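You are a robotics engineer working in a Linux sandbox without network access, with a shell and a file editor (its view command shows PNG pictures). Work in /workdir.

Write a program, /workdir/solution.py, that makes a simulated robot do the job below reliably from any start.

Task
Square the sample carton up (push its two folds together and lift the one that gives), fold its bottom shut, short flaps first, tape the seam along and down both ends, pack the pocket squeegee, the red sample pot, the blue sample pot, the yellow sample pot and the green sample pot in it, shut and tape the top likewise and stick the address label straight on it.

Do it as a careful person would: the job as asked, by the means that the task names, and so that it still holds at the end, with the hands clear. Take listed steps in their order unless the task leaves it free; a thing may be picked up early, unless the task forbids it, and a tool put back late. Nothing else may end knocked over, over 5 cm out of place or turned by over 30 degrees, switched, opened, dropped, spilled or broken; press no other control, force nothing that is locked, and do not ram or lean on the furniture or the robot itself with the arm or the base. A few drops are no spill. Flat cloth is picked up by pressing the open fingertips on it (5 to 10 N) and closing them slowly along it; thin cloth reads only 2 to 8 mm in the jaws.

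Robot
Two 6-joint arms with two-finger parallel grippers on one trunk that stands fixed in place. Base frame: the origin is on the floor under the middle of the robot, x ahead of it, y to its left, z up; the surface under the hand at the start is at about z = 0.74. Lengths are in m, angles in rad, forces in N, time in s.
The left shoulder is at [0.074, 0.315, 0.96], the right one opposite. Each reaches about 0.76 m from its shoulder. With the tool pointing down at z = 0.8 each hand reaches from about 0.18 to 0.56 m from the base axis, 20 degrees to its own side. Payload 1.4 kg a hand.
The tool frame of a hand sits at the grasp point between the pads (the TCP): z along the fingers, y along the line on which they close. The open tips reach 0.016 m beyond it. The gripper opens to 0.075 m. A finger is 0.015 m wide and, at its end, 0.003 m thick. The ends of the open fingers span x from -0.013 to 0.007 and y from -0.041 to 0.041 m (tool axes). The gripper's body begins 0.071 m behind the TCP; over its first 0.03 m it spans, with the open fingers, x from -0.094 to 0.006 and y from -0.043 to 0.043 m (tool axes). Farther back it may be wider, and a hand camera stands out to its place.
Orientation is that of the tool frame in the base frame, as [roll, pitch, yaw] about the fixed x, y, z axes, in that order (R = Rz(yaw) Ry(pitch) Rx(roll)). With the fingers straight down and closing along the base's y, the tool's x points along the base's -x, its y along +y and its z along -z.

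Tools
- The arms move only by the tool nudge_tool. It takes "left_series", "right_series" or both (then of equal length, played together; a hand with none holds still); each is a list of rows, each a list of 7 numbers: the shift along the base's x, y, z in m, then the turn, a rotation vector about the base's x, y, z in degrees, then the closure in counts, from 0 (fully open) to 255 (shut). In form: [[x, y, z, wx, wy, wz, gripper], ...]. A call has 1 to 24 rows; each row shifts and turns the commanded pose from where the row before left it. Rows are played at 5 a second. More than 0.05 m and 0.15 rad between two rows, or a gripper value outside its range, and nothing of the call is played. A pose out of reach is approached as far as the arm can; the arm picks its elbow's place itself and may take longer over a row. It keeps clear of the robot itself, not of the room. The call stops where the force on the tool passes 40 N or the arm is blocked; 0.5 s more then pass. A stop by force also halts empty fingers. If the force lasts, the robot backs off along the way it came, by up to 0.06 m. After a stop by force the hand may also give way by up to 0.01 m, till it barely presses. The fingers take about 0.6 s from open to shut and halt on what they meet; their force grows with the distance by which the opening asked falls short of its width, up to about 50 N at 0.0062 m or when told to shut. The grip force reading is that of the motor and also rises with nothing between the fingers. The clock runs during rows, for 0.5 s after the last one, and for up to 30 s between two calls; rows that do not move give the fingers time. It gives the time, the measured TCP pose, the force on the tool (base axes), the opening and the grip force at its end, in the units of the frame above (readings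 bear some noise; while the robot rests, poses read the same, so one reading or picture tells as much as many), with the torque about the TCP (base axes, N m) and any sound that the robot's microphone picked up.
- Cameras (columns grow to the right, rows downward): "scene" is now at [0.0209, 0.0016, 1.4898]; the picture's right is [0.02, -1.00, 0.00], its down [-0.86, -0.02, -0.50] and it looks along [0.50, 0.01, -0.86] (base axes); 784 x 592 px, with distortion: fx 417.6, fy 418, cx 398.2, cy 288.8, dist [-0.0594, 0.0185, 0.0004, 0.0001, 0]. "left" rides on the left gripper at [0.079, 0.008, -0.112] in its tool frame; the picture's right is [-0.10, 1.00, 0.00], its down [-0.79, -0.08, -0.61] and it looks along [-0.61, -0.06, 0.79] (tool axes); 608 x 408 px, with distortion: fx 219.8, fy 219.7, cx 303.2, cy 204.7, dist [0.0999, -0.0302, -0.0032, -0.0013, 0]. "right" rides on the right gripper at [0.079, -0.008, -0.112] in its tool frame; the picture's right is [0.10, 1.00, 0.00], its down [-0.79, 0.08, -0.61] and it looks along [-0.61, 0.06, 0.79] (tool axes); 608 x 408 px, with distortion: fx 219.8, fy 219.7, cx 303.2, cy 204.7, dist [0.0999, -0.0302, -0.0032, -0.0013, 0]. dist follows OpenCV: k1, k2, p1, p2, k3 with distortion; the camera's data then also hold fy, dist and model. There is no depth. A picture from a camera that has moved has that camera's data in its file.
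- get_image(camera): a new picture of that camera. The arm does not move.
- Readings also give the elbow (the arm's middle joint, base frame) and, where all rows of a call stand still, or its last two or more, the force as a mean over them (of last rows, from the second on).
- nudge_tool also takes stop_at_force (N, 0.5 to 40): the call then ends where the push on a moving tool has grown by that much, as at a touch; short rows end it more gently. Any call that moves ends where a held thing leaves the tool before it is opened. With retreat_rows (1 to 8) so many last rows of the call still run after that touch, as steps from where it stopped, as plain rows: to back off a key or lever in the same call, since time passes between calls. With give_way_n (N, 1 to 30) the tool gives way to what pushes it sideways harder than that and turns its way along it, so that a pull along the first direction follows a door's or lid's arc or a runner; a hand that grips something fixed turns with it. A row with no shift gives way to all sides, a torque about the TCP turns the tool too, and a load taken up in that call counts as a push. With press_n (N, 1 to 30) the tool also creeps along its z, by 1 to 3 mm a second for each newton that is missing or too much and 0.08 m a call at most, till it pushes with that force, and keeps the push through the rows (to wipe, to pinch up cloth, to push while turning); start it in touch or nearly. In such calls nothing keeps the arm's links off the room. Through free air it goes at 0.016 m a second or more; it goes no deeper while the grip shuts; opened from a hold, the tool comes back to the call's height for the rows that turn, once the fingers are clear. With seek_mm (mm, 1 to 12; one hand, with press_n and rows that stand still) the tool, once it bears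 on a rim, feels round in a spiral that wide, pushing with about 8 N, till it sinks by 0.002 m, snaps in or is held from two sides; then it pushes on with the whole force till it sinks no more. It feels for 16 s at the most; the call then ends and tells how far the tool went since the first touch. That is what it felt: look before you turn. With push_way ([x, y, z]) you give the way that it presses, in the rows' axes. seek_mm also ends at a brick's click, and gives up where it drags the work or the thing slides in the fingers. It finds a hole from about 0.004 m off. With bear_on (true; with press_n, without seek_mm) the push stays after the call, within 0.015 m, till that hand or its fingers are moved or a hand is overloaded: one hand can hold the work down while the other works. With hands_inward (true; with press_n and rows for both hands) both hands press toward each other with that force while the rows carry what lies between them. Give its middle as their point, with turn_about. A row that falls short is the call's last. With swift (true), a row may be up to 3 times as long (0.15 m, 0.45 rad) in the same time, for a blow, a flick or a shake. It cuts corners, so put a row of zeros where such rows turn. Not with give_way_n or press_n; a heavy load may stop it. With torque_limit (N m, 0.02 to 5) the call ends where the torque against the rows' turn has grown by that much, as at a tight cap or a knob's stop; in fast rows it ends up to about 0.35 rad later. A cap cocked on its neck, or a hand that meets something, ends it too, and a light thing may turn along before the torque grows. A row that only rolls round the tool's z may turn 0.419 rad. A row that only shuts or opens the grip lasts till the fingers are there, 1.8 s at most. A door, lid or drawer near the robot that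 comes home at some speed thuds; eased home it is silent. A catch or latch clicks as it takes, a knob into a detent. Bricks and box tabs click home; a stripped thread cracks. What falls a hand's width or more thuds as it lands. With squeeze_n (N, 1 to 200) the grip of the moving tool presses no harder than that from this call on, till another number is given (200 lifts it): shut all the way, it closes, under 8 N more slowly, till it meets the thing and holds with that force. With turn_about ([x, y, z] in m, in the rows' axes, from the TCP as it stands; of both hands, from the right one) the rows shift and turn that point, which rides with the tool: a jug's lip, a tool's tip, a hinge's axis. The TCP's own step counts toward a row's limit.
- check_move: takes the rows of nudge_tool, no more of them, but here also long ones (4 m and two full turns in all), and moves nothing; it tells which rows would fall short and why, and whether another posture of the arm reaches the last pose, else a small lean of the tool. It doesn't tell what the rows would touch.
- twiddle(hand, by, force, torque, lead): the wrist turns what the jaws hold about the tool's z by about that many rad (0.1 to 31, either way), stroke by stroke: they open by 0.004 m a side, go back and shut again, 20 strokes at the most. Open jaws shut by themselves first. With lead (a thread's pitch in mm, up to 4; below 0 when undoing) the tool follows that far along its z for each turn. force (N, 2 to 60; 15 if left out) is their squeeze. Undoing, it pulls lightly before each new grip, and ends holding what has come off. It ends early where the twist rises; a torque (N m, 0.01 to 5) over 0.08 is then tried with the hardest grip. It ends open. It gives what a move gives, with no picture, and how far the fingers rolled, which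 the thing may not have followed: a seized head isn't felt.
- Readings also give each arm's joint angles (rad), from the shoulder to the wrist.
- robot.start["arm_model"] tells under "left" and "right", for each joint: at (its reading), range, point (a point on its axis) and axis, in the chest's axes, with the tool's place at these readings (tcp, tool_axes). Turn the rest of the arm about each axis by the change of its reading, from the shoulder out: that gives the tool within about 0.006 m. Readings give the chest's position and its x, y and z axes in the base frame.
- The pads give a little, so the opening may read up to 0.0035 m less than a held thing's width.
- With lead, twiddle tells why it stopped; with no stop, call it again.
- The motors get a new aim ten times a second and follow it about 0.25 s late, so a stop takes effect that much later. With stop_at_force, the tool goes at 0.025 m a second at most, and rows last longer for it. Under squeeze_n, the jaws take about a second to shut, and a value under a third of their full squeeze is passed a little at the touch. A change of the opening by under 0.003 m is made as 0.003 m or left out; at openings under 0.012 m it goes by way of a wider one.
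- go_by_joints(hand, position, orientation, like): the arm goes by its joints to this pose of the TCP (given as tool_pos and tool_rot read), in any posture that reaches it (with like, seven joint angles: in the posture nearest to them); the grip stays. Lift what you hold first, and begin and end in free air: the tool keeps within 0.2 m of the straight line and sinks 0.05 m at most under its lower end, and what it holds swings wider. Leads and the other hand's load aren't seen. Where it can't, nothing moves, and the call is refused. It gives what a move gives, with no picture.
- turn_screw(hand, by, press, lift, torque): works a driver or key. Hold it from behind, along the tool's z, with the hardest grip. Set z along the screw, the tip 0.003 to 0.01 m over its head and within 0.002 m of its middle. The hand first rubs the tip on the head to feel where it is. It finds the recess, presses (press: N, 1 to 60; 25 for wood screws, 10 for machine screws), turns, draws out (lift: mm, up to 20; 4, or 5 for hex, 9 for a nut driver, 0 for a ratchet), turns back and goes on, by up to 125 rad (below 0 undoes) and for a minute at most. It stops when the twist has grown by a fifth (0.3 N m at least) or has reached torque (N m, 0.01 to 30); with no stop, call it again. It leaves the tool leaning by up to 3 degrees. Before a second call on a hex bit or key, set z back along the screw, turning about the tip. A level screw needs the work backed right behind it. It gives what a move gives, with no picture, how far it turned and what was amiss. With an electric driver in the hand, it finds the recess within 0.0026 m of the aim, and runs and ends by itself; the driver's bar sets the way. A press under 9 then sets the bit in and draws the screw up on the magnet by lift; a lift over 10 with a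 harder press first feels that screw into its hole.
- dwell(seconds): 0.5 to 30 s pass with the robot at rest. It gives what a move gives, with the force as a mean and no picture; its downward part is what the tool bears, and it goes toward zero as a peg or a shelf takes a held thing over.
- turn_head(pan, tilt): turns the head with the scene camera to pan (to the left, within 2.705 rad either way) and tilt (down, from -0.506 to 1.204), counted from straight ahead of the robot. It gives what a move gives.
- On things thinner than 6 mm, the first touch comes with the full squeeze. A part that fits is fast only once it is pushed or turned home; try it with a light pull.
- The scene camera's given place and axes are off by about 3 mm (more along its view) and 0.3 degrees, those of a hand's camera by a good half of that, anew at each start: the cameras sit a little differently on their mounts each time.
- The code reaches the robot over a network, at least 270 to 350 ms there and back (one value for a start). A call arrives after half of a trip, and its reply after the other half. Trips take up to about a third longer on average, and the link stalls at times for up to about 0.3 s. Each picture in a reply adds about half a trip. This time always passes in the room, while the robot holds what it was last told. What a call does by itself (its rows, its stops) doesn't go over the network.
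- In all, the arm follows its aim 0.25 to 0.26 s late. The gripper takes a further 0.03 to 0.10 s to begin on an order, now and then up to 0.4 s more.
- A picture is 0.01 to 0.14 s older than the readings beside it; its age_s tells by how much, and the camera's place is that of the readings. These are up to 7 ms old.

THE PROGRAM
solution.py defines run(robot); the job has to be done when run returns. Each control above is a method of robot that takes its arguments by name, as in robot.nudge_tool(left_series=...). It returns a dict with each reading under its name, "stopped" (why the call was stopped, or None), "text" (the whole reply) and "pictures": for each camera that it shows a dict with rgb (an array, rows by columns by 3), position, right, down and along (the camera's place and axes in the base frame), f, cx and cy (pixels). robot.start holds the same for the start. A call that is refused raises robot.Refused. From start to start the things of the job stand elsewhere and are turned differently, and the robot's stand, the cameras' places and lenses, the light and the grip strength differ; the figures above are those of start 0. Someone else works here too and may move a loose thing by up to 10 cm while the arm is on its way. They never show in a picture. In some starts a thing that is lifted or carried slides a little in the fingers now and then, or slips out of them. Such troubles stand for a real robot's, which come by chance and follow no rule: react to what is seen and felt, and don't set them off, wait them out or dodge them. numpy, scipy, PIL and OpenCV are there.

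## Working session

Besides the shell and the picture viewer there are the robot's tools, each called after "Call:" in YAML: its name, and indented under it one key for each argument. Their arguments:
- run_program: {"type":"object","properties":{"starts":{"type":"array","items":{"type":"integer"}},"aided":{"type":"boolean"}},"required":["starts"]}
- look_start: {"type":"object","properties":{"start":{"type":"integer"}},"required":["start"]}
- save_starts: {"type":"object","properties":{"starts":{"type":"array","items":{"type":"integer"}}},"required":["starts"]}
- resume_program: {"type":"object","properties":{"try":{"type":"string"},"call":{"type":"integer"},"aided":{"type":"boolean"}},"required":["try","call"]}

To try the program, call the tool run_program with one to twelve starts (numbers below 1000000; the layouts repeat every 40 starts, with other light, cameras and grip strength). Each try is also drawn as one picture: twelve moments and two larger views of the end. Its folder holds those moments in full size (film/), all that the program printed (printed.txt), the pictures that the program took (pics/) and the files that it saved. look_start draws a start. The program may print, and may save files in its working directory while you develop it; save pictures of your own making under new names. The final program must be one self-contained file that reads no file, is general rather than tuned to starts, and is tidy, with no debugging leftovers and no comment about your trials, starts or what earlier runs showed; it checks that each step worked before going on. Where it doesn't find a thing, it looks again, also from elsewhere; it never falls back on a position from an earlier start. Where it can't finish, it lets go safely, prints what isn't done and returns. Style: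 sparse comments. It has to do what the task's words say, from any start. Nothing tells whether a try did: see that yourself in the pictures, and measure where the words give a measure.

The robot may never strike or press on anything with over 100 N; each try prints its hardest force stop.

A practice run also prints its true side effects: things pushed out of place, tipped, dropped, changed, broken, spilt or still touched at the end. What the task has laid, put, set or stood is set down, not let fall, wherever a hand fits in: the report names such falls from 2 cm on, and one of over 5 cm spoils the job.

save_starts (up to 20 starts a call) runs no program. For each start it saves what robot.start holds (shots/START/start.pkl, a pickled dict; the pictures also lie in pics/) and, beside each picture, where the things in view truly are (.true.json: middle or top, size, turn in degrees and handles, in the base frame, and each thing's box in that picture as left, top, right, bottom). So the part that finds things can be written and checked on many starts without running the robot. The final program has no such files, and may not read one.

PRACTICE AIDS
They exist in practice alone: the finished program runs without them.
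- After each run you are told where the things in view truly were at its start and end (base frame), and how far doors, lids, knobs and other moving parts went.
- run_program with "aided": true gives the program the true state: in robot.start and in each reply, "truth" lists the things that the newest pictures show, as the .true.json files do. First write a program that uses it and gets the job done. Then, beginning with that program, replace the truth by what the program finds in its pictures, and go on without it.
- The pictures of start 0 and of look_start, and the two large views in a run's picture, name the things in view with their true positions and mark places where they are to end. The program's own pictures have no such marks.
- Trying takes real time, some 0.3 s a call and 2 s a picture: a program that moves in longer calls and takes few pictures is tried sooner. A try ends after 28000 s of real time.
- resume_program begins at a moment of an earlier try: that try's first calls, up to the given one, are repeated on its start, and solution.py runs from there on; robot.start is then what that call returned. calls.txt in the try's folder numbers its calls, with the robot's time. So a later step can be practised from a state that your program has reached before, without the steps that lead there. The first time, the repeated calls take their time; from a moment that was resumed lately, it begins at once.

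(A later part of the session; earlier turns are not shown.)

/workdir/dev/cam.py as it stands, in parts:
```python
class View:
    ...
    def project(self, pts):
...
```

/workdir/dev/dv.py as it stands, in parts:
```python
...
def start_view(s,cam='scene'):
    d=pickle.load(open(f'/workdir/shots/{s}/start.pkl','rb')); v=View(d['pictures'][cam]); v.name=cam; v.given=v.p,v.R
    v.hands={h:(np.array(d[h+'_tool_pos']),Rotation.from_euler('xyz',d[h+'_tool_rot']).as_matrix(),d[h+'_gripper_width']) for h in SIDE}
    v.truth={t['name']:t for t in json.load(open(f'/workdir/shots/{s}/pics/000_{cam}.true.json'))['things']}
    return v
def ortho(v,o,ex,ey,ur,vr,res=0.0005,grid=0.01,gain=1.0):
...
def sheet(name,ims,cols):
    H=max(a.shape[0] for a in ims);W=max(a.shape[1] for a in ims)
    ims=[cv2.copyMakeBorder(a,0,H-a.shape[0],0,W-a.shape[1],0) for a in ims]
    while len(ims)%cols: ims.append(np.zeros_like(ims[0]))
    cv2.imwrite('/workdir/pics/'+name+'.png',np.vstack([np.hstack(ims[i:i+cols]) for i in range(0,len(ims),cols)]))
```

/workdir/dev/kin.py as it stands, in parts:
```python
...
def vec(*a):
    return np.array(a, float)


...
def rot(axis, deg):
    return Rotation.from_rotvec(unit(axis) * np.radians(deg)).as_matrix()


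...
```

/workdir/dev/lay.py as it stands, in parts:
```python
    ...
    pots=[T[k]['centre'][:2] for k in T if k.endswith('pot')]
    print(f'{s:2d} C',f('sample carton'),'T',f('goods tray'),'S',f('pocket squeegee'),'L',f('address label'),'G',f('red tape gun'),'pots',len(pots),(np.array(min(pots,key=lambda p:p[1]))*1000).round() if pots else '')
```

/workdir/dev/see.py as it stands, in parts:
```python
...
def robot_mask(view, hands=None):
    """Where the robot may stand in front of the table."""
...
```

```bash
cd /workdir/dev; cat e4.py | head -40; cat e7.py | head -60; cat e10.py e11.py e12.py
```

```text
def run(robot):
    b, m = restore(robot, '006_start16', 'cal')
    g = b.robot.truth['red tape gun']
    G = rot(Z, g['yaw']); o = vec(*g['centre'])
    R = G @ DOWN
    p = o + G @ vec(-0.065, -0.017, -0.004)
    swing(b, right=(p + 0.12 * Z, R))
    b.look('right')
    b.jaws(right=0.06)
    b.move(right=(p + 0.05 * Z, R)); b.settle(right=(p + 0.05 * Z, R))
    b.look('right')
    b.move(right=(p + b.aim('right')[0] - b.pose('right')[0], R), step=0.02)
    tell(b, 'down')
    b.jaws(right=0)
    tell(b, 'shut'); log(b.last['right_finger_force'])
    b.look('right')
    b.move(right=(p + 0.12 * Z, R), step=0.02, rest=3)
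    tell(b, 'up'); log(b.last['right_moment'])
    b.look('right'); angles(b)
    b.look(); angles(b)
    R1 = rot(Z, 70) @ DOWN
    p1 = vec(0.32, -0.2, 0.83)
    b.move(right=[(p + 0.17 * Z, R), (p1 + 0.1 * Z, R1), (p1, R1)], rest=3)
    tell(b, 'there')
    b.look('right'); angles(b)
    b.look(); angles(b)
    keep(b, 'held')
    nose = p1 + rot(Z, 70) @ vec(0.195, -0.02, 0)
    for eye in (nose + vec(-0.02, 0.03, 0.2), nose + vec(-0.09, 0.09, 0.14), nose + vec(-0.15, 0.08, 0.1), nose + vec(0.02, 0.18, 0.1)):
        swing(b, left=eye_pose(b, 'left', nose, eye))
        b.look('left'); angles(b)


def run(robot):
    b, m = restore(robot, '006_start16', 'cal')
    c = b.robot.truth['sample carton']
    o, C = vec(*c['centre'][:2], TABLE), rot(Z, c['yaw'])
    o1, C1 = vec(0.325, -0.035, TABLE), rot(Z, -97)
    press = lambda o, C, w: (o + C @ vec(0.06, 0, w + 0.016), C @ rot(Z, 90) @ DOWN)
    swing(b, right=press(o, C, 0.1))
    b.move(right=press(o, C, 0.02)); b.move(right=press(o, C, -0.005), step=0.01)
    tell(b, 'press')
    b.move(right=press(o1, C1, -0.005), step=0.015, turn=0.05)
    tell(b, 'slid')
    for _ in range(3):
        d = press(o1, C1, 0)[0] - b.pose('right')[0]; d[2] = 0
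        p0, R0 = b.aim('right')
        b.move(right=(p0 + d, R0), step=0.01)
        tell(b, 'slid')
    p0, R0 = b.pose('right')
    b.move(right=(p0, R0)); b.move(right=(p0 + 0.1 * Z, R0))
    swing(b, right=PARK['right'])
    v = b.look(); angles(b); x = find_flat(v)[0]; log(x)
    b.robot.truth['sample carton'] = dict(centre=[x[0], x[1]], yaw=np.degrees(x[2]), tilt=0) if 'sample carton' not in b.robot.fresh else b.robot.truth['sample carton']
    keep(b, 'slid')
    c = b.robot.truth['sample carton']
    o, C = vec(*c['centre'][:2], TABLE), rot(Z, c['yaw'])
    U, V = C[:, 0], C[:, 1]
    at = lambda u, v, w: o + C @ vec(u, v, w)
    el = np.radians(40)
    RR = frame(-np.cos(el) * U - np.sin(el) * Z, -V)
    RL = frame(np.sin(np.radians(32)) * U - np.cos(np.radians(32)) * Z, -V)
    gap = 0.03
    low = np.sign(-RR[2, 1])
    def right(u, w):
        return at(u, -0.02, w) - RR @ vec(-0.003, low * (gap / 2 + 0.003), 0.016), RR
    def left(u, w):
        return at(u, -0.01, w) - RL @ vec(-0.003, 0, 0.016), RL
    log(b.margin('right', right(.27, 0)), b.margin('left', left(-.11, 0)), b.margin('right', right(.05, .12)))
    b.jaws(left=0, right=gap, rows=1)
    swing(b, right=right(0.275, 0.12), left=left(-0.115, 0.12))
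    b.move(right=right(0.275, 0.02), left=left(-0.115, 0.02))
    b.settle(right=right(0.275, 0.02), left=left(-0.115, 0.02))
    b.look('right'); b.look('left')
    b.move(right=right(0.27, -0.004), left=left(-0.112, -0.003), step=0.01)
    tell(b, 'down')
    b.move(right=right(0.24, -0.004), left=left(-0.107, -0.003), step=0.005)
    tell(b, 'under'); b.look('right'); b.look(); angles(b)
    keep(b, 'under')
    def tip(th):
        t = np.radians(th)
        s = 0.015 + 0.015 * min(1, th / 40)
        r = 0.15 - s
        return right(0.105 + r * np.cos(t) - 0.004 * np.sin(t), r * np.sin(t) - 0.003)
    for a0, a1 in ((5, 20), (25, 45), (50, 70), (75, 90)):
        b.move(right=[tip(a) for a in range(a0, a1 + 1, 5)], step=0.015)
        tell(b, f'th {a1}'); b.look(); angles(b)
    keep(b, 'square')
    b.move(right=[tip(a) for a in range(85, 40, -5)], step=0.015)
    tell(b, 'back'); b.look(); angles(b)


def run(robot):
    b, m = restore(robot, '015_start16', 'sq')
    o, C = vec(0.339, -0.071, TABLE), rot(Z, -91)
    U, V = C[:, 0], C[:, 1]
    at = lambda u, v, w: o + C @ vec(u, v, w)
    RR = frame(-Z, -V)
    p, R = b.aim('left')
    b.move(left=(p + 0.02 * Z, R)); b.move(left=(p + 0.09 * U + 0.02 * Z, R), right=(at(0.3, 0, 0.22), RR), step=0.012)
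    b.look(); angles(b)
    o, C = carton_truth(b); U, V = C[:, 0], C[:, 1]
    def left(u, w, tilt=48):
        RL = frame(np.sin(np.radians(tilt)) * U - np.cos(np.radians(tilt)) * Z, -V)
        return at(u, -0.01, w) - RL @ vec(-0.003, 0, 0.016), RL
    def fold(th, deep=0.0, steep=0.0):
        t = np.radians(th)
        f = at(0.105 + 0.152 * np.cos(t), -0.025, 0.004 + 0.152 * np.sin(t))
        d = unit(unit(at(-0.105, -0.025, 0) - f) - steep * Z)
        return f + deep * d - 0.008 * Z + 0.011 * U, RR
    b.move(left=left(-0.108, -0.004), right=fold(60, -0.03), step=0.012)
    b.move(right=[fold(a, 0.018) for a in range(60, 121, 5)], step=0.012)
    tell(b, '120'); b.look(); angles(b)
    b.move(right=[fold(120, 0.022, 1.0)], step=0.012)
    b.move(left=[left(-0.2, 0.04), left(-0.26, 0.14)], step=0.02)
    tell(b, '120 alone'); b.look(); angles(b)
    keep(b, 'alone', o=o, C=C)
    for goal in (150, 162):
        b.move(right=[fold(a, 0.012, 1.0) for a in np.linspace(120, goal, 8)], step=0.012)
        tell(b, f'th {goal}'); b.look(); angles(b)
    b.move(right=[fold(a, 0.0, 1.0) for a in np.linspace(goal, 80, 14)], step=0.015)
    b.look(); angles(b)
    b.move(right=fold(80, -0.08))
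    keep(b, 'sq', o=o, C=C)


def wall_angle(b):
    T = b.robot.truth
    for k in b.robot.fresh:
        if k.endswith(('left wall', 'right wall')): return T[k]['now']
    return 180 - T['sample carton back wall']['now']


def run(robot):
    b, m = restore(robot, '017_start16', 'alone')
    o, C = vec(0.334, -0.142, TABLE), rot(Z, -91)
    U, V = C[:, 0], C[:, 1]
    at = lambda u, v, w: o + C @ vec(u, v, w)
    RL = frame(-Z + 0.3 * U, -V)
    def top(th, deep=0.0):
        t = np.radians(th)
        return at(-0.01 + 0.152 * np.cos(t), 0, 0.004 + 0.152 * np.sin(t) - deep) - RL @ vec(0, 0, 0.016), RL
    b.move(left=[(b.aim('left')[0] + 0.05 * Z, RL), top(118, -0.03)])
    b.move(left=top(120, 0.006), step=0.01)
    p, R = b.aim('right')
    b.move(right=[(p + 0.1 * U + 0.03 * Z, R), (p + 0.15 * U + 0.1 * Z, R)])
    tell(b, 'handed'); b.look(); angles(b)
    now = 120
    for goal in (150, 160):
        b.move(left=[top(a, 0.006) for a in np.linspace(now, goal, 10)], step=0.012)
        tell(b, f'th {goal}'); b.look(); angles(b)
        b.move(left=[top(a, 0.004) for a in np.linspace(goal, 112, 10)], step=0.012)
        keep(b, f'at{goal}')
        now = 112
        b.look(); angles(b)
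    b.move(left=[top(100, 0.0), top(95, -0.04)], step=0.012)
    b.look(); angles(b)
    keep(b, 'sq', o=o, C=C)


def run(robot):
    b, m = resume_raw(robot, '017_start16', 'alone', '018_start16', 103)
    o, C = vec(0.334, -0.145, TABLE), rot(Z, -91)
    U, V = C[:, 0], C[:, 1]
    at = lambda u, v, w: o + C @ vec(u, v, w)
    RL = frame(-Z + 0.3 * U, -V)
    def top(th, deep=0.0):
        t = np.radians(th)
        return at(-0.01 + 0.152 * np.cos(t), 0, 0.004 + 0.152 * np.sin(t) - deep) - RL @ vec(0, 0, 0.016), RL
    b.move(left=top(137, 0.008), step=0.01)
    b.call('dwell', seconds=30); b.look(); angles(b)
    b.move(left=[top(a, 0.003) for a in np.linspace(135, 95, 10)] + [top(90, -0.05)], step=0.012)
    b.look(); angles(b)
    b.call('dwell', seconds=10); b.look(); angles(b)
    keep(b, 'sq')
    o, C = carton_truth(b); U, V = C[:, 0], C[:, 1]
    # back top flap: fold down with a fingertip, several depths
    RL = frame(-Z + 0.3 * U, -V)
    th = np.radians(wall_angle(b)); uc, top_w = 0.15 * np.cos(th), 0.004 + 0.15 * np.sin(th)
    log('hinge', uc, top_w)
    RR = frame(-Z, -V)
    def flap(a, r=0.055, deep=0.0):
        t = np.radians(a)
        return at(uc, -0.051 - r * np.cos(t) + deep * np.sin(t), top_w - r * np.sin(t) - deep * np.cos(t)) - RR @ vec(0.007 if a < 10 else -0.013, 0, 0.016), RR
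    b.move(left=top(np.degrees(th), -0.02)); b.move(left=(at(uc - 0.09, 0.03, top_w + 0.016 - 0.003), RL), step=0.01)
    b.move(right=(at(0.2, -0.1, 0.25), RR)); b.move(right=flap(-25))
    for goal in (30, 60):
        b.move(right=[flap(a) for a in range(0, goal + 1, 10)], step=0.012)
        tell(b, f'flap {goal}'); b.look(); angles(b)
        b.move(right=[flap(a) for a in range(goal, -21, -10)], step=0.015)
        b.look(); angles(b)
```

```bash
cd /workdir; for r in 012 013 015 017 018 019; do echo == $r; cut -c1-260 runs/${r}_start16/log.txt | head -24; done
```

```text
== 012
#34 t=83.0 press | l [267. 520. 988.] lag [-1.  0. -2.] [-0.1  0.4 -0.4] F [-0. -0.  0.] w 75.0 | r [414. -89. 767.] lag [ 2.  1. 16.] [ 0.3 -0.3  0.2] F [-1. -1.  6.] w 75.0
#35 t=85.3 slid | l [267. 520. 988.] lag [-1.  0. -2.] [-0.1  0.4 -0.4] F [ 0. -0. -1.] w 75.0 | r [358. -84. 770.] lag [41. 11. 19.] [ 2.1 -8.3  0.3] F [6. 2. 8.] w 74.8
#36 t=87.2 slid | l [267. 520. 988.] lag [-1.  0. -2.] [-0.1  0.4 -0.4] F [-0. -0. -1.] w 75.0 | r [325. -87. 770.] lag [48. 18. 19.] [ 3.8 -9.9  0.1] F [5. 0. 9.] w 74.8
#37 t=88.4 slid | l [267. 520. 988.] lag [-1.  0. -2.] [-0.1  0.4 -0.4] F [ 0. -0. -1.] w 75.0 | r [321. -89. 771.] lag [51. 23. 20.] [  4.6 -10.8   0.2] F [ 4.  2. 10.] w 74.7
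#38 t=89.5 slid | l [267. 520. 988.] lag [-1.  0. -2.] [-0.1  0.4 -0.4] F [-0. -0. -1.] w 75.0 | r [318. -91. 771.] lag [51. 26. 20.] [  5.  -11.1   0.1] F [5. 3. 9.] w 74.7
    {'back wall': 178.0, 'back bottom flap': 0.0, 'back top flap': 0.0} {'red tape gun': ([0.407, -0.555, 0.769], 7.0, 0)}
[ 0.3197 -0.0313 -1.6351]
KEEP slid at call 42 t=96.4
0.7690621951753571 0.8886876804444865 0.7250807278055302
#50 t=108.5 down | l [314.  91. 753.] lag [-0.  1.  2.] [0.1 0.4 0.1] F [-1.  2.  4.] w 0.0 | r [ 280. -301.  765.] lag [ 1. -1.  5.] [ 0.1  0.3 -0.1] F [-2.  0.  3.] w 29.8
#51 t=110.5 under | l [316.  86. 753.] lag [2. 2. 3.] [-0.1 -0.3 -0.1] F [0. 1. 1.] w 0.0 | r [ 288. -282.  764.] lag [  7. -12.   4.] [-1.3 -0.6 -1.1] F [ 2. -8.  6.] w 29.8
    {'right wall': 2.0, 'left wall': 2.0, 'back wall': 178.0, 'right bottom flap': -0.0, 'left bottom flap': 0.0, 'right top flap': -0.0, 'left top flap': 0.0, 'back bottom flap': 0.0} {'sample carton': ([0.329, -0.03, 0.742], -94.0, 0)}
KEEP under at call 53 t=110.5
#54 t=113.2 th 20 | l [316.  87. 753.] lag [2. 2. 3.] [-0.1 -0.3 -0.1] F [ 1. -0.  2.] w 0.0 | r [ 289. -265.  798.] lag [  7. -11.  -7.] [-2.1 -1.6 -0.5] F [ 3. -5. -2.] w 30.0
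    {'right wall': 2.0, 'left wall': 2.0, 'back wall': 178.0, 'right bottom flap': -0.0, 'left bottom flap': 0.0, 'right top flap': -0.0, 'back bottom flap': 0.0, 'left top flap': 0.0} {'sample carton': ([0.329, -0.025, 0.754], -94.0, 7)}
#56 t=115.6 th 45 | l [316.  86. 753.] lag [2. 2. 3.] [-0.1 -0.3 -0.1] F [0. 1. 2.] w 0.0 | r [ 288. -221.  842.] lag [ 3. -4. -3.] [-1.3 -0.5 -0.1] F [ 2. -3. -2.] w 29.8
    {'right wall': 2.0, 'back wall': 178.0, 'right bottom flap': -0.0, 'left wall': 2.0, 'back bottom flap': 0.0, 'right top flap': -0.0, 'left bottom flap': 0.0, 'left top flap': 0.0} {'sample carton': ([0.328, -0.021, 0.774], -93.0, 18)}
#58 t=118.0 th 70 | l [316.  87. 753.] lag [2. 2. 3.] [-0.1 -0.3 -0.1] F [-0.  2.  2.] w 0.0 | r [ 289. -183.  873.] lag [  1. -11.  -1.] [-1.9  0.1 -1.1] F [ -0. -12.   4.] w 30.1
    {'right wall': 2.0, 'back wall': 178.0, 'right bottom flap': -0.0, 'left wall': 2.0, 'back bottom flap': 0.0, 'right top flap': -0.0, 'left bottom flap': 0.0, 'back top flap': 0.0} {'sample carton': ([0.328, -0.016, 0.787], -93.0, 26)}
  #60 nudge_tool stopped in row 4 (right hand): the force on the tool passed its limit at 41 N (the readings are from after the stop); the commanded pose is now the measured one ['stops so far: 1, the hardest at 41 N', 'stopped in row 4 (right hand): the force
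#60 t=120.8 th 90 | l [317.  94. 753.] lag [3. 9. 3.] [0.9 0.2 1.1] F [0. 1. 1.] w 0.0 | r [ 298. -173.  885.] lag [0. 0. 0.] [0. 0. 0.] F [-1. -2.  0.] w 29.0
    {'right wall': 2.0, 'back wall': 178.0, 'right bottom flap': -0.0, 'left wall': 2.0, 'back bottom flap': 0.0, 'right top flap': -0.0, 'back top flap': 0.0, 'left bottom flap': 0.0} {'sample carton': ([0.329, -0.006, 0.792], -92.0, 29)}
KEEP square at call 61 t=120.8
  #62 nudge_tool None ['stops so far: 1, the hardest at 41 N']
== 013
#55 t=115.7 up | l [316.  86. 753.] lag [2. 1. 3.] [-0.1 -0.3 -0.1] F [-1. -0.  2.] w 0.0 | r [ 303. -247.  816.] lag [ 2. -7. -5.] [-1.6 -0.6  0.2] F [ 1. -2. -1.] w 75.0
    bb=0 bt=0 bw=178 Fb=0 Ft=0 lb=0 lt=0 lw=2
#57 t=119.7 L 0.37 | l [316.  86. 753.] lag [2. 1. 3.] [-0.1 -0.3 -0.1] F [-0.  1.  2.] w 0.0 | r [ 306. -192.  855.] lag [ 1. -2. -4.] [-0.7  0.3 -0.2] F [ 1. -1. -2.] w 75.0
    bb=0 bt=0 bw=178 Fb=0 Ft=0 lb=0 lt=0 lw=2
#59 t=122.1 L 0.355 | l [316.  87. 753.] lag [2. 2. 3.] [-0.1 -0.2  0.1] F [-0.  2.  3.] w 0.0 | r [ 311. -190.  848.] lag [  5. -14.  -6.] [-3.1 -0.2 -1.3] F [  1. -10.   2.] w 75.0
    bb=0 bt=0 bw=178 Fb=0 Ft=0 lb=0 lt=0 lw=2
#61 t=124.2 L 0.345 | l [316.  88. 753.] lag [2. 3. 3.] [0.2 0.1 0.6] F [1. 3. 3.] w 0.0 | r [ 315. -190.  838.] lag [  9. -23. -12.] [-5.9 -1.1 -2.2] F [  0. -14.   4.] w 75.0
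    bb=0 bt=0 bw=178 Fb=0 Ft=0 lb=0 lt=0 lw=2
#63 t=126.4 L 0.335 | l [316.  89. 753.] lag [2. 4. 2.] [0.4 0.4 1. ] F [1. 5. 4.] w 0.0 | r [ 321. -189.  832.] lag [ 14. -32. -15.] [-8.2 -2.5 -2.9] F [  0. -18.   4.] w 75.0
    bb=0 bt=0 bw=178 Fb=0 Ft=0 lb=0 lt=0 lw=2
#65 t=128.6 L 0.325 | l [317.  92. 753.] lag [2. 7. 3.] [0.9 0.5 1.2] F [1. 5. 4.] w 0.0 | r [ 320. -169.  833.] lag [ 12. -21. -10.] [-6.7 -2.5 -1.6] F [ -0. -11.   3.] w 75.0
    bb=0 bt=0 bw=143.3 Fb=0 lb=0 lt=0 lw=36.7 rb=-0 ('carton', [0.339, -0.019, 0.746], -91.0, 2)
#67 t=130.8 L 0.315 | l [317.  92. 753.] lag [3. 7. 3.] [0.9 0.5 1.1] F [1. 6. 5.] w 0.0 | r [ 318. -167.  826.] lag [ 10. -29. -14.] [-7.3 -2.2 -2.1] F [ -2. -18.   6.] w 75.1
    bb=0 bt=0 bw=140.5 Fb=0 Ft=0.1 lb=0 lt=0 lw=39.5 rb=-0 ('carton', [0.338, -0.019, 0.742], -92.0, 0)
#69 t=133.1 L 0.305 | l [317.  94. 753.] lag [3. 9. 2.] [1.  0.3 1. ] F [0. 7. 7.] w 0.0 | r [ 317. -165.  826.] lag [  8. -36. -11.] [-7.  -1.8 -2.5] F [ -2. -27.  11.] w 75.1
    bb=0 bt=0 bw=140.5 Fb=0 lb=0 lt=0 lw=39.5 rb=-0 ('carton', [0.338, -0.017, 0.742], -92.0, 0)
== 015
    bw=170.9 Fb=0 Ft=0.1 lb=0 lt=0 lw=9.1 rb=-0 rw=9.1 ('carton', [0.338, -0.079, 0.742], -91.0, 0)
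#74 t=144.6 ready | l [329.  41. 751.] lag [ 1. -0.  4.] [-0.2 -0.3  0.1] F [-0.  1.  1.] w 0.0 | r [ 311. -353.  776.] lag [ 3. -0. -0.] [ 0.  -0.4 -0.2] F [ 3. -1. -1.] w 0.0
    bb=0 bw=170.9 Fb=0 lb=0 lt=0 lw=9.1 rb=-0 rw=9.1 ('carton', [0.338, -0.081, 0.742], -91.0, 0)
KEEP ready at call 75 t=144.6
#76 t=148.4 th 40 | l [328.  41. 751.] lag [ 1. -0.  4.] [-0.2 -0.3  0.1] F [-1.  1.  2.] w 0.0 | r [ 309. -314.  822.] lag [  0. -19.  -0.] [-4.4  0.  -0. ] F [ 1. -6.  0.] w 0.0
    bb=0 bw=152.1 Fb=0 lb=0 lt=0 lw=27.9 rb=-0 rw=27.9 ('carton', [0.339, -0.074, 0.742], -91.0, 0)
#78 t=152.0 th 65 | l [328.  41. 750.] lag [1. 0. 4.] [-0.2 -0.2  0.1] F [-1.  1.  4.] w 0.0 | r [ 309. -278.  864.] lag [ -1. -34.   5.] [-7.9  0.3  0.4] F [  1. -10.   6.] w 0.0
    bb=0 bw=131.2 Fb=0 lb=0 lt=0 lw=48.8 rb=-0 rw=48.8 ('carton', [0.338, -0.073, 0.742], -92.0, 0)
#80 t=155.6 th 90 | l [328.  41. 751.] lag [1. 0. 4.] [-0.2 -0.2  0.1] F [0. 2. 2.] w 0.0 | r [ 312. -199.  877.] lag [  0. -17.   7.] [-4.3 -0.3  0.2] F [ 0. -2.  3.] w 0.0
    bb=0 bw=89.7 Fb=0.4 lb=0 lt=0 lw=90.3 rb=-0 rw=90.3 ('carton', [0.338, -0.073, 0.743], -91.0, 1)
#82 t=158.3 th 105 | l [328.  41. 750.] lag [1. 0. 4.] [-0.2 -0.2  0.1] F [-1.  2.  2.] w 0.0 | r [ 312. -153.  865.] lag [ -0. -10.   1.] [-1.6 -0.1 -0. ] F [-1. -2.  2.] w 0.0
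    bb=0 bw=73.3 Fb=0.4 lb=0 lt=0 lw=106.8 rb=-0 rw=106.7 ('carton', [0.338, -0.074, 0.743], -91.0, 1)
#84 t=161.1 th 120 | l [330.  44. 750.] lag [3. 3. 4.] [-0.2 -0.1  0.5] F [0. 3. 2.] w 0.0 | r [ 309. -131.  852.] lag [ -3. -24.   4.] [-4.5  0.9  0.3] F [-2. -5.  5.] w 0.0
    bb=0 bw=55.3 Fb=0.4 lb=0 lt=1.8 lw=124.7 rb=-0 rw=124.7 ('carton', [0.335, -0.081, 0.747], -93.0, 3)
    bw=114.8 Fb=0.4 lb=0 lt=1.4 lw=65.2 rb=-0 rt=-0 rw=65.2 ('carton', [0.339, -0.071, 0.742], -91.0, 0)
KEEP sq at call 87 t=165.3
    bw=114.8 Fb=0.4 lb=0 lt=1.4 lw=65.2 rb=-0 rt=-0 rw=65.2 ('carton', [0.339, -0.071, 0.742], -91.0, 0)
== 017
    bb=0 bt=0 bw=117.6 Fb=0.4 lb=0 lt=1.4 lw=62.4 rb=-0 rw=62.4 ('carton', [0.336, -0.162, 0.749], -90.0, 4)
#93 t=180.1 120 | l [326. -41. 751.] lag [3. 1. 4.] [-0.3 -0.3 -0.1] F [-0.  2.  2.] w 0.0 | r [ 305. -213.  856.] lag [ -6. -23.   1.] [-4.7  1.3 -0. ] F [ 2. -6.  2.] w 0.0
    bb=0 bt=0 bw=54.7 Fb=0.4 lb=0 lt=1.4 lw=125.3 rb=-0 rw=125.3 ('carton', [0.331, -0.167, 0.747], -93.0, 3)
#96 t=184.9 120 alone | l [322. 110. 888.] lag [-1. -0. -3.] [0.3 0.4 0.1] F [ 1. -1. -1.] w 0.0 | r [ 312. -202.  852.] lag [ 1. -8.  4.] [-1.3 -0.3 -0.2] F [-0. -2.  3.] w 0.0
    bb=0 bw=61.3 Fb=0.4 lb=0 lt=1.3 lw=118.7 rb=-0 rt=-0 rw=118.7 ('carton', [0.334, -0.142, 0.742], -91.0, 0)
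KEEP alone at call 97 t=184.9
#98 t=187.9 th 150 | l [322. 110. 888.] lag [-1. -0. -3.] [0.3 0.4 0.1] F [ 1. -0. -1.] w 0.0 | r [ 313. -148.  803.] lag [ 2. -6.  2.] [-1.1 -0.2 -0.3] F [-1. -1.  3.] w 0.0
    bb=0 bw=52.9 Fb=0.4 lb=0 lt=1.2 lw=127.1 rb=-0 rt=-0 rw=127.1 ('carton', [0.334, -0.071, 0.742], -92.0, 0)
#100 t=193.5 th 162 | l [322. 110. 889.] lag [-1. -0. -2.] [0.  0.5 0.1] F [-1.  1. -1.] w 0.0 | r [ 314. -136.  778.] lag [ 3. -8.  6.] [-1.3 -0.4 -0.3] F [-1. -2.  3.] w 0.0
    bb=0 bt=0 bw=60.1 lb=0 lw=119.9 rb=-0 rt=-0 rw=119.9 ('carton', [0.336, -0.037, 0.742], -92.0, 0)
    bb=0 bt=0 bw=60.2 lb=0 lt=1.2 lw=119.8 rw=119.8 ('carton', [0.335, -0.037, 0.742], -92.0, 0)
KEEP sq at call 105 t=203.0
== 018
#100 t=192.0 handed | l [336. -54. 891.] lag [ 0. -2.  6.] [-0.2 -0.1  0.2] F [ 2. -1.  4.] w 0.0 | r [ 310. -344.  943.] lag [ 1. -0. -4.] [ 0.   0.5 -0. ] F [-0.  1. -2.] w 0.0
    bb=0 bt=0 bw=59 lb=0 lt=1.3 lw=121 rb=-0 rt=-0 rw=121 ('carton', [0.334, -0.146, 0.742], -91.0, 0)
#102 t=195.4 th 150 | l [337. -15. 864.] lag [  0. -19.  35.] [-6.2  1.3 -0.2] F [ 2. -0. 13.] w 0.0 | r [ 310. -344.  943.] lag [ 2. -0. -4.] [-0.   0.4 -0. ] F [ 0.  0. -1.] w 0.0
    bb=0 bt=0 bw=45 Fb=0.4 lb=0 lt=1.3 lw=135 rw=135 ('carton', [0.334, -0.145, 0.749], -91.0, 4)
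KEEP at150 at call 104 t=198.8
    bb=0 bt=0 bw=66.9 Fb=0.4 lb=0 lt=1.3 lw=113.1 rb=-0 rt=-0 rw=113.1 ('carton', [0.334, -0.146, 0.742], -91.0, 0)
#106 t=204.1 th 160 | l [336.  17. 809.] lag [-1.  1.  3.] [-0.6  1.6  0.3] F [ 1. -0.  1.] w 0.0 | r [ 310. -344.  943.] lag [ 2. -0. -4.] [-0.   0.4 -0. ] F [ 0. -0. -1.] w 0.0
    bb=0 bt=0 bw=45.9 lb=0 lt=1.1 lw=134.1 rb=-0.1 rw=134.1 ('carton', [0.335, -0.166, 0.818], -91.0, 46)
KEEP at160 at call 108 t=209.2
    bb=0 bt=0 bw=79.7 Ft=0.8 lt=1.1 lw=100.3 rb=-0.1 rt=-0.1 rw=100.3 ('carton', [0.325, -0.219, 0.846], -95.0, 79)
    bb=0 bt=0 bw=79.7 Fb=0.4 Ft=0.8 lb=0 lt=1.1 lw=100.3 rb=-0.1 rt=-0.1 rw=100.3 ('carton', [0.32, -0.245, 0.843], -98.0, 73)
KEEP sq at call 111 t=212.0
== 019
    bb=0 bt=0 bw=45 Fb=0.4 lb=0 lt=1.3 lw=135 rw=135 ('carton', [0.334, -0.146, 0.742], -91.0, 0)
    bb=0 bt=0 bw=87.3 Fb=0.4 lb=0 lt=1.3 lw=92.7 rb=-0 rt=-0 rw=92.7 ('carton', [0.334, -0.146, 0.742], -91.0, 0)
    bb=0 bt=0 bw=87.3 Fb=0.4 lb=0 lt=1.3 lw=92.7 rb=-0 rt=-0 rw=92.7 ('carton', [0.334, -0.146, 0.742], -91.0, 0)
KEEP sq at call 110 t=244.2
hinge -0.007065967606446416 0.1538334812442955
#115 t=254.0 flap 30 | l [363. -51. 909.] lag [-3. -2.  2.] [-0.2  0.9 -0. ] F [-0. -1.  2.] w 0.0 | r [ 229. -123.  896.] lag [ 6. 14. 14.] [ 4.  -1.  -0.3] F [-4.  1.  8.] w 0.0
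    bb=12.1 bt=0 bw=72.8 Fb=1.9 lb=-1.2 lt=1.3 lw=107.2 rb=-0 rt=-0 rw=107.2 ('carton', [0.331, -0.147, 0.743], -94.0, 2)
    bb=1.6 bt=0 bw=77.7 Fb=1.3 lb=-1.2 lt=1.3 lw=102.3 rb=-0 rt=-0 rw=102.3 ('carton', [0.331, -0.147, 0.742], -94.0, 0)
#119 t=260.0 flap 60 | l [364. -51. 909.] lag [-2. -2.  3.] [-0.3  0.6 -0. ] F [ 1. -1.  1.] w 0.0 | r [ 245. -128.  868.] lag [ 3. 10.  5.] [ 2.7  0.1 -0.5] F [1. 2. 3.] w 0.0
    bb=4 bt=0 bw=46.7 Fb=1.3 lb=-1.3 lt=1.3 lw=133.3 rb=-0 rw=133.3 ('carton', [0.348, -0.199, 0.743], -89.0, 1)
    bb=1.6 bt=0 bw=87.3 Fb=1.3 lb=-1.3 lt=1.3 lw=92.7 rb=-0 rw=92.7 ('carton', [0.345, -0.203, 0.742], -88.0, 0)
```

```bash
cd /workdir/dev; cat e8.py e14.py; cut -c1-250 ../runs/027_start16/log.txt | head -20; ls ../runs/027_start16/v; python3 - <<'E'
from dv import *
ims=[]
for s in (16,14,1,37):
    v=start_view(s); ims.append(cv2.resize((255*(v.rgb[...,::-1]/255.)**0.75).astype(np.uint8),None,fx=1.1,fy=1.1))
sheet('b',ims,2)
E
```

```text
def run(robot):
    b, m = restore(robot, '012_start16', 'under')
    o, C = vec(0.329, -0.03, TABLE), rot(Z, -94)
    U, V = C[:, 0], C[:, 1]
    at = lambda u, v, w: o + C @ vec(u, v, w)
    def right(u, w, el, gap, v=-0.01):
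        el = np.radians(el)
        RR = frame(-np.cos(el) * U - np.sin(el) * Z, -V)
        low = np.sign(-RR[2, 1])
        return at(u, v, w) - RR @ vec(-0.003, low * (gap / 2 + 0.003), 0.016), RR
    b.move(right=right(0.235, 0.03, 40, 0.03), step=0.01)
    b.grip['right'] = 0.0
    b.move(right=right(0.225, 0.04, 40, 0.075), step=0.005)
    tell(b, 'up'); b.look(); angles(b)
    # fold at the palm, carton tilted 20 degrees
    def pose(L, tilt, el):
        t, e = np.radians(tilt), np.radians(el)
        f = vec(-0.105 + L * np.cos(t), L * np.sin(t)) - 0.087 * vec(np.cos(e), np.sin(e))
        return right(f[0], f[1], el, 0.075)
    for L in (0.37, 0.355, 0.345, 0.335, 0.325, 0.315, 0.305):
        ok = b.move(right=pose(L, 20, 35), step=0.006, rest=2)
        tell(b, f'L {L}'); b.look(); angles(b)
        if not ok: break
    b.look('right'); b.look('left')


def run(robot):
    b, m = restore(robot, '019_start16', 'sq')
    c0, B0 = vec(0.334, -0.146, TABLE + 0.078), rot(Z, -91)
    be = np.radians(48)
    local = {}
    for h in SIDE:
        local[h] = rot(X, 66) @ frame(SIDE[h] * X * np.cos(be) - Z * np.sin(be), -Y)
    def hands(c, B, f=0.0, gap=0.0):
        out = {}
        for h in SIDE:
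            n = -SIDE[h] * B[:, 0]; R = B @ local[h]; q = c + (0.105 + gap) * n
            out[h] = pressing((q - R @ vec(-0.003, 0, 0.019), R), -f * n, q)
        return out
    def go(steps, **kw):
        H = [hands(*s) for s in steps]
        log('margins', [round(float(min(b.margin(h, k[h]) for k in H)), 2) for h in SIDE])
        return b.move(left=[k['left'] for k in H], right=[k['right'] for k in H], **kw)
    swing(b, **hands(c0 + 0.12 * Z, B0, 0, 0.035))
    go([(c0, B0, 0, 0.025)]); b.settle('left', 'right'); tell(b, 'beside')
    go([(c0, B0, 0, 0), (c0, B0, 6, 0)], step=0.008, rest=2); tell(b, 'clamped')
    c1 = vec(0.39, -0.08, TABLE + 0.145)
    ca = c0 + 0.07 * Z + 0.03 * X
    go([(c0 + 0.03 * Z, B0, 6), (ca, B0, 6)], step=0.02); 
    go([(ca + (c1 - ca) * s + 0.04 * np.sin(PI * s) * Z, rot(Y, 86 * s) @ B0, 6) for s in np.linspace(0.1, 1, 10)], step=0.02, turn=0.09); tell(b, 'turned'); b.look(); angles(b)
    B1 = rot(Y, 86) @ B0; c2 = vec(0.39, -0.08, TABLE + 0.122)
    go([(c2, B1, 6)], step=0.01, rest=2); 
    go([(c2, B1, 0, 0.0), (c2, B1, 0, 0.03)], step=0.008); 
    go([(c2 + 0.05 * Z, rot(Y, 50) @ B0, 0, 0.08)]); tell(b, 'free'); b.look(); angles(b)
    keep(b, 'inv')
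    P = stand_truth(b); log(P)
    c = 0.5 * (P['left'] + P['right']); c[2] = 0.913; u = unit((P['right'] - P['left']) * vec(1, 1, 0))
    def tip(h, a, r=0.055, up=0.0):
        n = -SIDE[h] * u; t = np.radians(a); tilt = np.radians(np.interp(a, (0, 90, 125), (35, 30, 24)))
        R = frame(-n * np.sin(tilt) - Z * np.cos(tilt), np.cross(u, Z))
        r = np.interp(a, (60, 120), (r, 0.048))
        q = c + 0.103 * n + r * (Z * np.cos(t) - n * np.sin(t)) + 0.004 * (n * np.cos(t) + Z * np.sin(t)) + 0.015 * np.cross(u, Z) + up * Z
        return q - R @ vec(-0.003, 0, 0.016), R
    def fold(a0, a1, **kw):
        A = np.linspace(a0, a1, int(abs(a1 - a0) / 10) + 2)
        log('margins', [round(float(min(b.margin(h, tip(h, a)) for a in A)), 2) for h in SIDE])
        b.move(**{h: [tip(h, a) for a in A] for h in SIDE}, step=0.012, **kw)
    b.move(**{h: tip(h, -25) for h in SIDE}); b.settle('left', 'right')
    fold(-25, 45); tell(b, 'a45'); b.look(); angles(b)
    fold(45, 90); tell(b, 'a90'); b.look(); angles(b)
    fold(90, 20); b.look(); angles(b)
    fold(20, 130); tell(b, 'a130'); b.look(); angles(b)
    fold(130, 40); b.look(); angles(b)
    fold(40, 130); b.call('dwell', seconds=30); tell(b, 'a130')
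    fold(130, 40); b.look(); angles(b)
    b.call('dwell', seconds=20); b.look(); angles(b)
    keep(b, 'short')
margins [0.09, 0.15]
#115 t=255.8 beside | l [322.  -3. 819.] lag [-0. -0. -2.] [ 0.1  0.4 -0.2] F [-1.  1. -5.] w 0.0 | r [ 317. -288.  820.] lag [-0.  1. -1.] [ 0.3  0.2 -0.3] F [ 0. -0. -1.] w 0.0
margins [0.16, 0.07]
#116 t=258.8 clamped | l [324. -29. 823.] lag [ 2. -1.  2.] [-0.2  0.1 -0. ] F [-1.  7.  2.] w 0.0 | r [ 320. -264.  820.] lag [ 2. -1. -1.] [ 0.4 -0.1  0. ] F [-0. -4. -1.] w 0.0
margins [0.32, 0.09]
margins [0.55, 0.17]
#118 t=265.6 turned | l [392.  36. 899.] lag [-0. -2.  2.] [ 0.3 -0.3 -0.1] F [-7.  6. -0.] w 0.0 | r [ 393. -198.  895.] lag [ 1. -1. -6.] [-0.3 -0.9 -0.2] F [-4. -5. -1.] w 0.0
    bb=0 bw=92.7 lb=0 lt=1.3 lw=87.3 rb=-0 rt=-0 rw=87.3 ('carton', [0.324, -0.078, 0.885], -89.0, 83)
margins [0.62, 0.24]
margins [0.57, 0.17]
margins [0.85, 0.6]
#122 t=272.3 free | l [385. 117. 922.] lag [-1. -1.  0.] [-0.1  0.9  0. ] F [ 6. -1. -0.] w 0.0 | r [ 381. -278.  922.] lag [-0. -0. -5.] [-0.3  0.7 -0.5] F [ 5. -2.  1.] w 0.0
    bb=0 Fb=0.4 lb=0 lt=1.3 lw=87.1 rb=-0 rt=-0 rw=87.1 ('carton', [0.328, -0.078, 0.866], -89.0, 90)
KEEP inv at call 123 t=272.3
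{'right': array([ 0.407, -0.187,  0.866]), 'left': array([0.402, 0.027, 0.866]), 'front': array([ 0.328, -0.078,  0.866]), 'back': array([ 0.481, -0.082,  0.917])}
margins [0.59, 0.24]
#127 t=279.0 a45 | l [385.   7. 971.] lag [ 0. 12.  3.] [1.2 0.2 0.5] F [-2.  6.  3.] w 0.0 | r [ 390. -168.  969.] lag [  2. -12.   1.] [-2.  -0.5 -0.6] F [ 2. -4.  4.] w 0.0
    bb=0 bw=92.8 Fb=0.4 lb=32 lw=87.2 rb=33 rt=-0 rw=87.2 ('carton', [0.329, -0.078, 0.866], -89.0, 90)
margins [0.62, 0.38]
#129 t=281.6 a90 | l [388. -15. 946.] lag [ 3.  5. 15.] [-0.7 -0.3  1. ] F [3. 2. 6.] w 0.0 | r [ 394. -150.  949.] lag [  6. -10.  18.] [ 0.1 -2.3 -1.1] F [ 4. -5. 10.] w 0.0
0119_scene.jpg
0119_scene.pkl
0123_scene.jpg
0123_scene.pkl
0128_scene.jpg
0128_scene.pkl
0130_scene.jpg
0130_scene.pkl
0132_scene.jpg
0132_scene.pkl
0134_scene.jpg
0134_scene.pkl
0136_scene.jpg
0136_scene.pkl
0140_scene.jpg
0140_scene.pkl
0142_scene.jpg
0142_scene.pkl
```

View /workdir/pics/b.png

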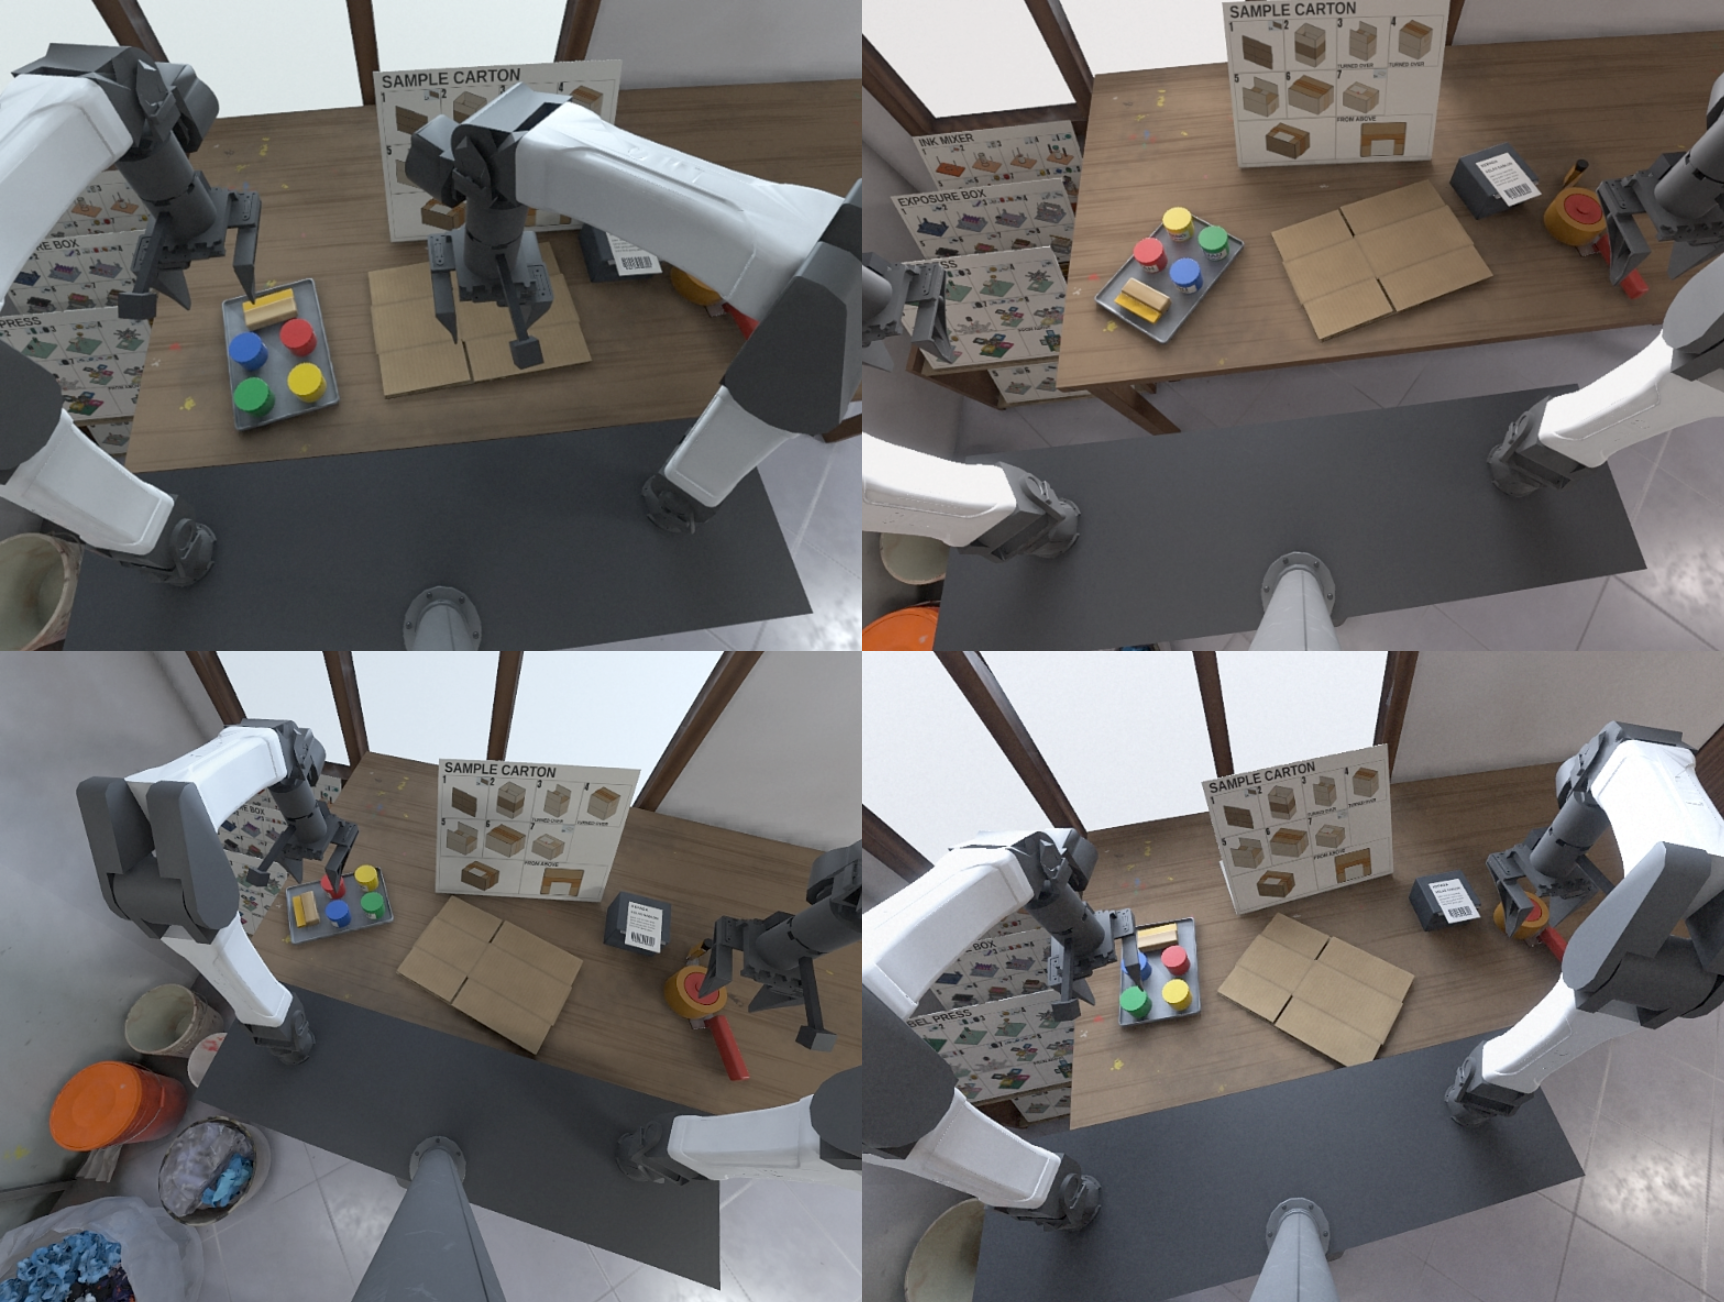

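```bash
cd /workdir/dev; python3 - <<'E'
from dv import *
ims=[]
for s in (14,1,24,38,2,21):
    v=start_view(s); im=ortho(v,vec(0,0,0.76),-Y,X,(-0.6,0.75),(0.12,0.82),res=0.0015,grid=0,gain=1.25); cv2.putText(im,str(s),(3,20),0,.7,(0,255,255),2); ims.append(im)
sheet('b',ims,2)
def col(v,p,r=2):
    c=v.project(p).astype(int); a=v.rgb[c[1]-r:c[1]+r+1,c[0]-r:c[0]+r+1].reshape(-1,3); return np.median(a,0)
rows={}
for s in range(40):
    v=start_view(s); m=robot_mask(v); T=v.truth; P={}
    for k in T:
        if k.endswith('pot'): P[k]=vec(*T[k]['centre'][:2],.786)
    if 'pocket squeegee' in T:
        t=T['pocket squeegee']; R=rot(Z,t['yaw']); o=vec(*t['centre']); P['sq+']=o+R@vec(0,.012,.011); P['sq-']=o+R@vec(0,-.02,0.002)
    if 'red tape gun' in T:
        t=T['red tape gun']; R=rot(Z,t['yaw']); o=vec(*t['centre']); P['handle']=o+R@vec(-.1,-.017,.008); P['hub']=o+R@vec(.036,.009,.026); P['roll']=o+R@vec(.036,.054,.024)
    if 'label feeder' in T:
        t=T['label feeder']; R=rot(Z,t['yaw']); o=vec(*t['centre']); P['feeder']=o+R@vec(0,.047,.038); P['label']=o+R@vec(.02,.012,.038)
    if 'goods tray' in T:
        t=T['goods tray']; R=rot(Z,t['yaw']); o=vec(*t['centre']); P['tray']=o+R@vec(0,.045,0)
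    if 'sample carton' in T:
        t=T['sample carton']; R=rot(Z,t['yaw']); o=vec(*t['centre']); P['carton']=o+R@vec(.1,0,0.006); P['wood']=o+R@vec(-.14,0.1,0)
    for k,p in P.items():
        c=v.project(p).astype(int)
        if 3<c[0]<v.w-3 and 3<c[1]<v.h-3 and not m[c[1],c[0]]: rows.setdefault(k,[]).append(col(v,p,1))
for k,a in rows.items():
    h=cv2.cvtColor(np.array([a],np.float32)/255,cv2.COLOR_RGB2HSV)[0]; h[:,0]=(h[:,0]+60)%360-60
    print(f'{k:18s}',len(a),'H',np.percentile(h[:,0],[0,10,50,90,100]).round(),'S',np.percentile(h[:,1],[0,10,50,90,100]).round(2),'V',np.percentile(h[:,2],[0,10,50,90,100]).round(2))
print([(start_view(s).w,int(start_view(s).K[0,0])) for s in range(12)])
E
```

```text
red sample pot     38 H [-11.  -1.   1.   3.   5.] S [0.16 0.5  0.64 0.71 0.77] V [0.55 0.62 0.89 1.   1.  ]
blue sample pot    35 H [200. 218. 221. 223. 224.] S [0.28 0.52 0.63 0.69 0.76] V [0.46 0.6  0.78 0.96 1.  ]
yellow sample pot  38 H [ 45.  48.  52.  60. 240.] S [0.   0.46 0.66 0.83 0.87] V [0.66 0.71 0.93 1.   1.  ]
green sample pot   37 H [117. 127. 134. 143. 152.] S [0.33 0.45 0.57 0.63 0.7 ] V [0.43 0.46 0.63 0.86 1.  ]
sq+                36 H [32. 33. 36. 41. 53.] S [0.14 0.3  0.38 0.46 0.53] V [0.5  0.55 0.77 0.99 1.  ]
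sq-                37 H [37. 39. 41. 47. 58.] S [0.36 0.5  0.7  0.79 0.86] V [0.45 0.59 0.8  1.   1.  ]
carton             17 H [30. 31. 33. 36. 40.] S [0.31 0.35 0.41 0.45 0.48] V [0.34 0.37 0.53 0.65 0.72]
wood               37 H [12. 26. 29. 34. 40.] S [0.03 0.28 0.39 0.45 0.48] V [0.16 0.28 0.4  0.52 0.65]
handle             8 H [2. 2. 3. 3. 4.] S [0.66 0.66 0.72 0.75 0.75] V [0.33 0.33 0.35 0.4  0.45]
roll               7 H [27. 27. 30. 31. 31.] S [0.68 0.69 0.73 0.74 0.74] V [0.3  0.33 0.35 0.39 0.4 ]
feeder             9 H [ 36. 167. 215. 221. 225.] S [0.08 0.1  0.18 0.22 0.26] V [0.19 0.19 0.22 0.26 0.26]
label              9 H [ 22.  28. 137. 217. 225.] S [0.02 0.02 0.04 0.06 0.08] V [0.51 0.58 0.66 0.78 0.82]
tray               17 H [  0.  38. 205. 232. 280.] S [0.03 0.04 0.09 0.21 0.47] V [0.26 0.28 0.44 0.69 0.99]
hub                4 H [2. 2. 3. 4. 4.] S [0.71 0.71 0.72 0.74 0.74] V [0.34 0.34 0.36 0.38 0.38]
[(784, 417), (784, 321), (784, 376), (784, 351), (784, 319), (784, 352), (784, 422), (784, 435), (784, 368), (784, 340), (784, 329), (784, 350)]
```

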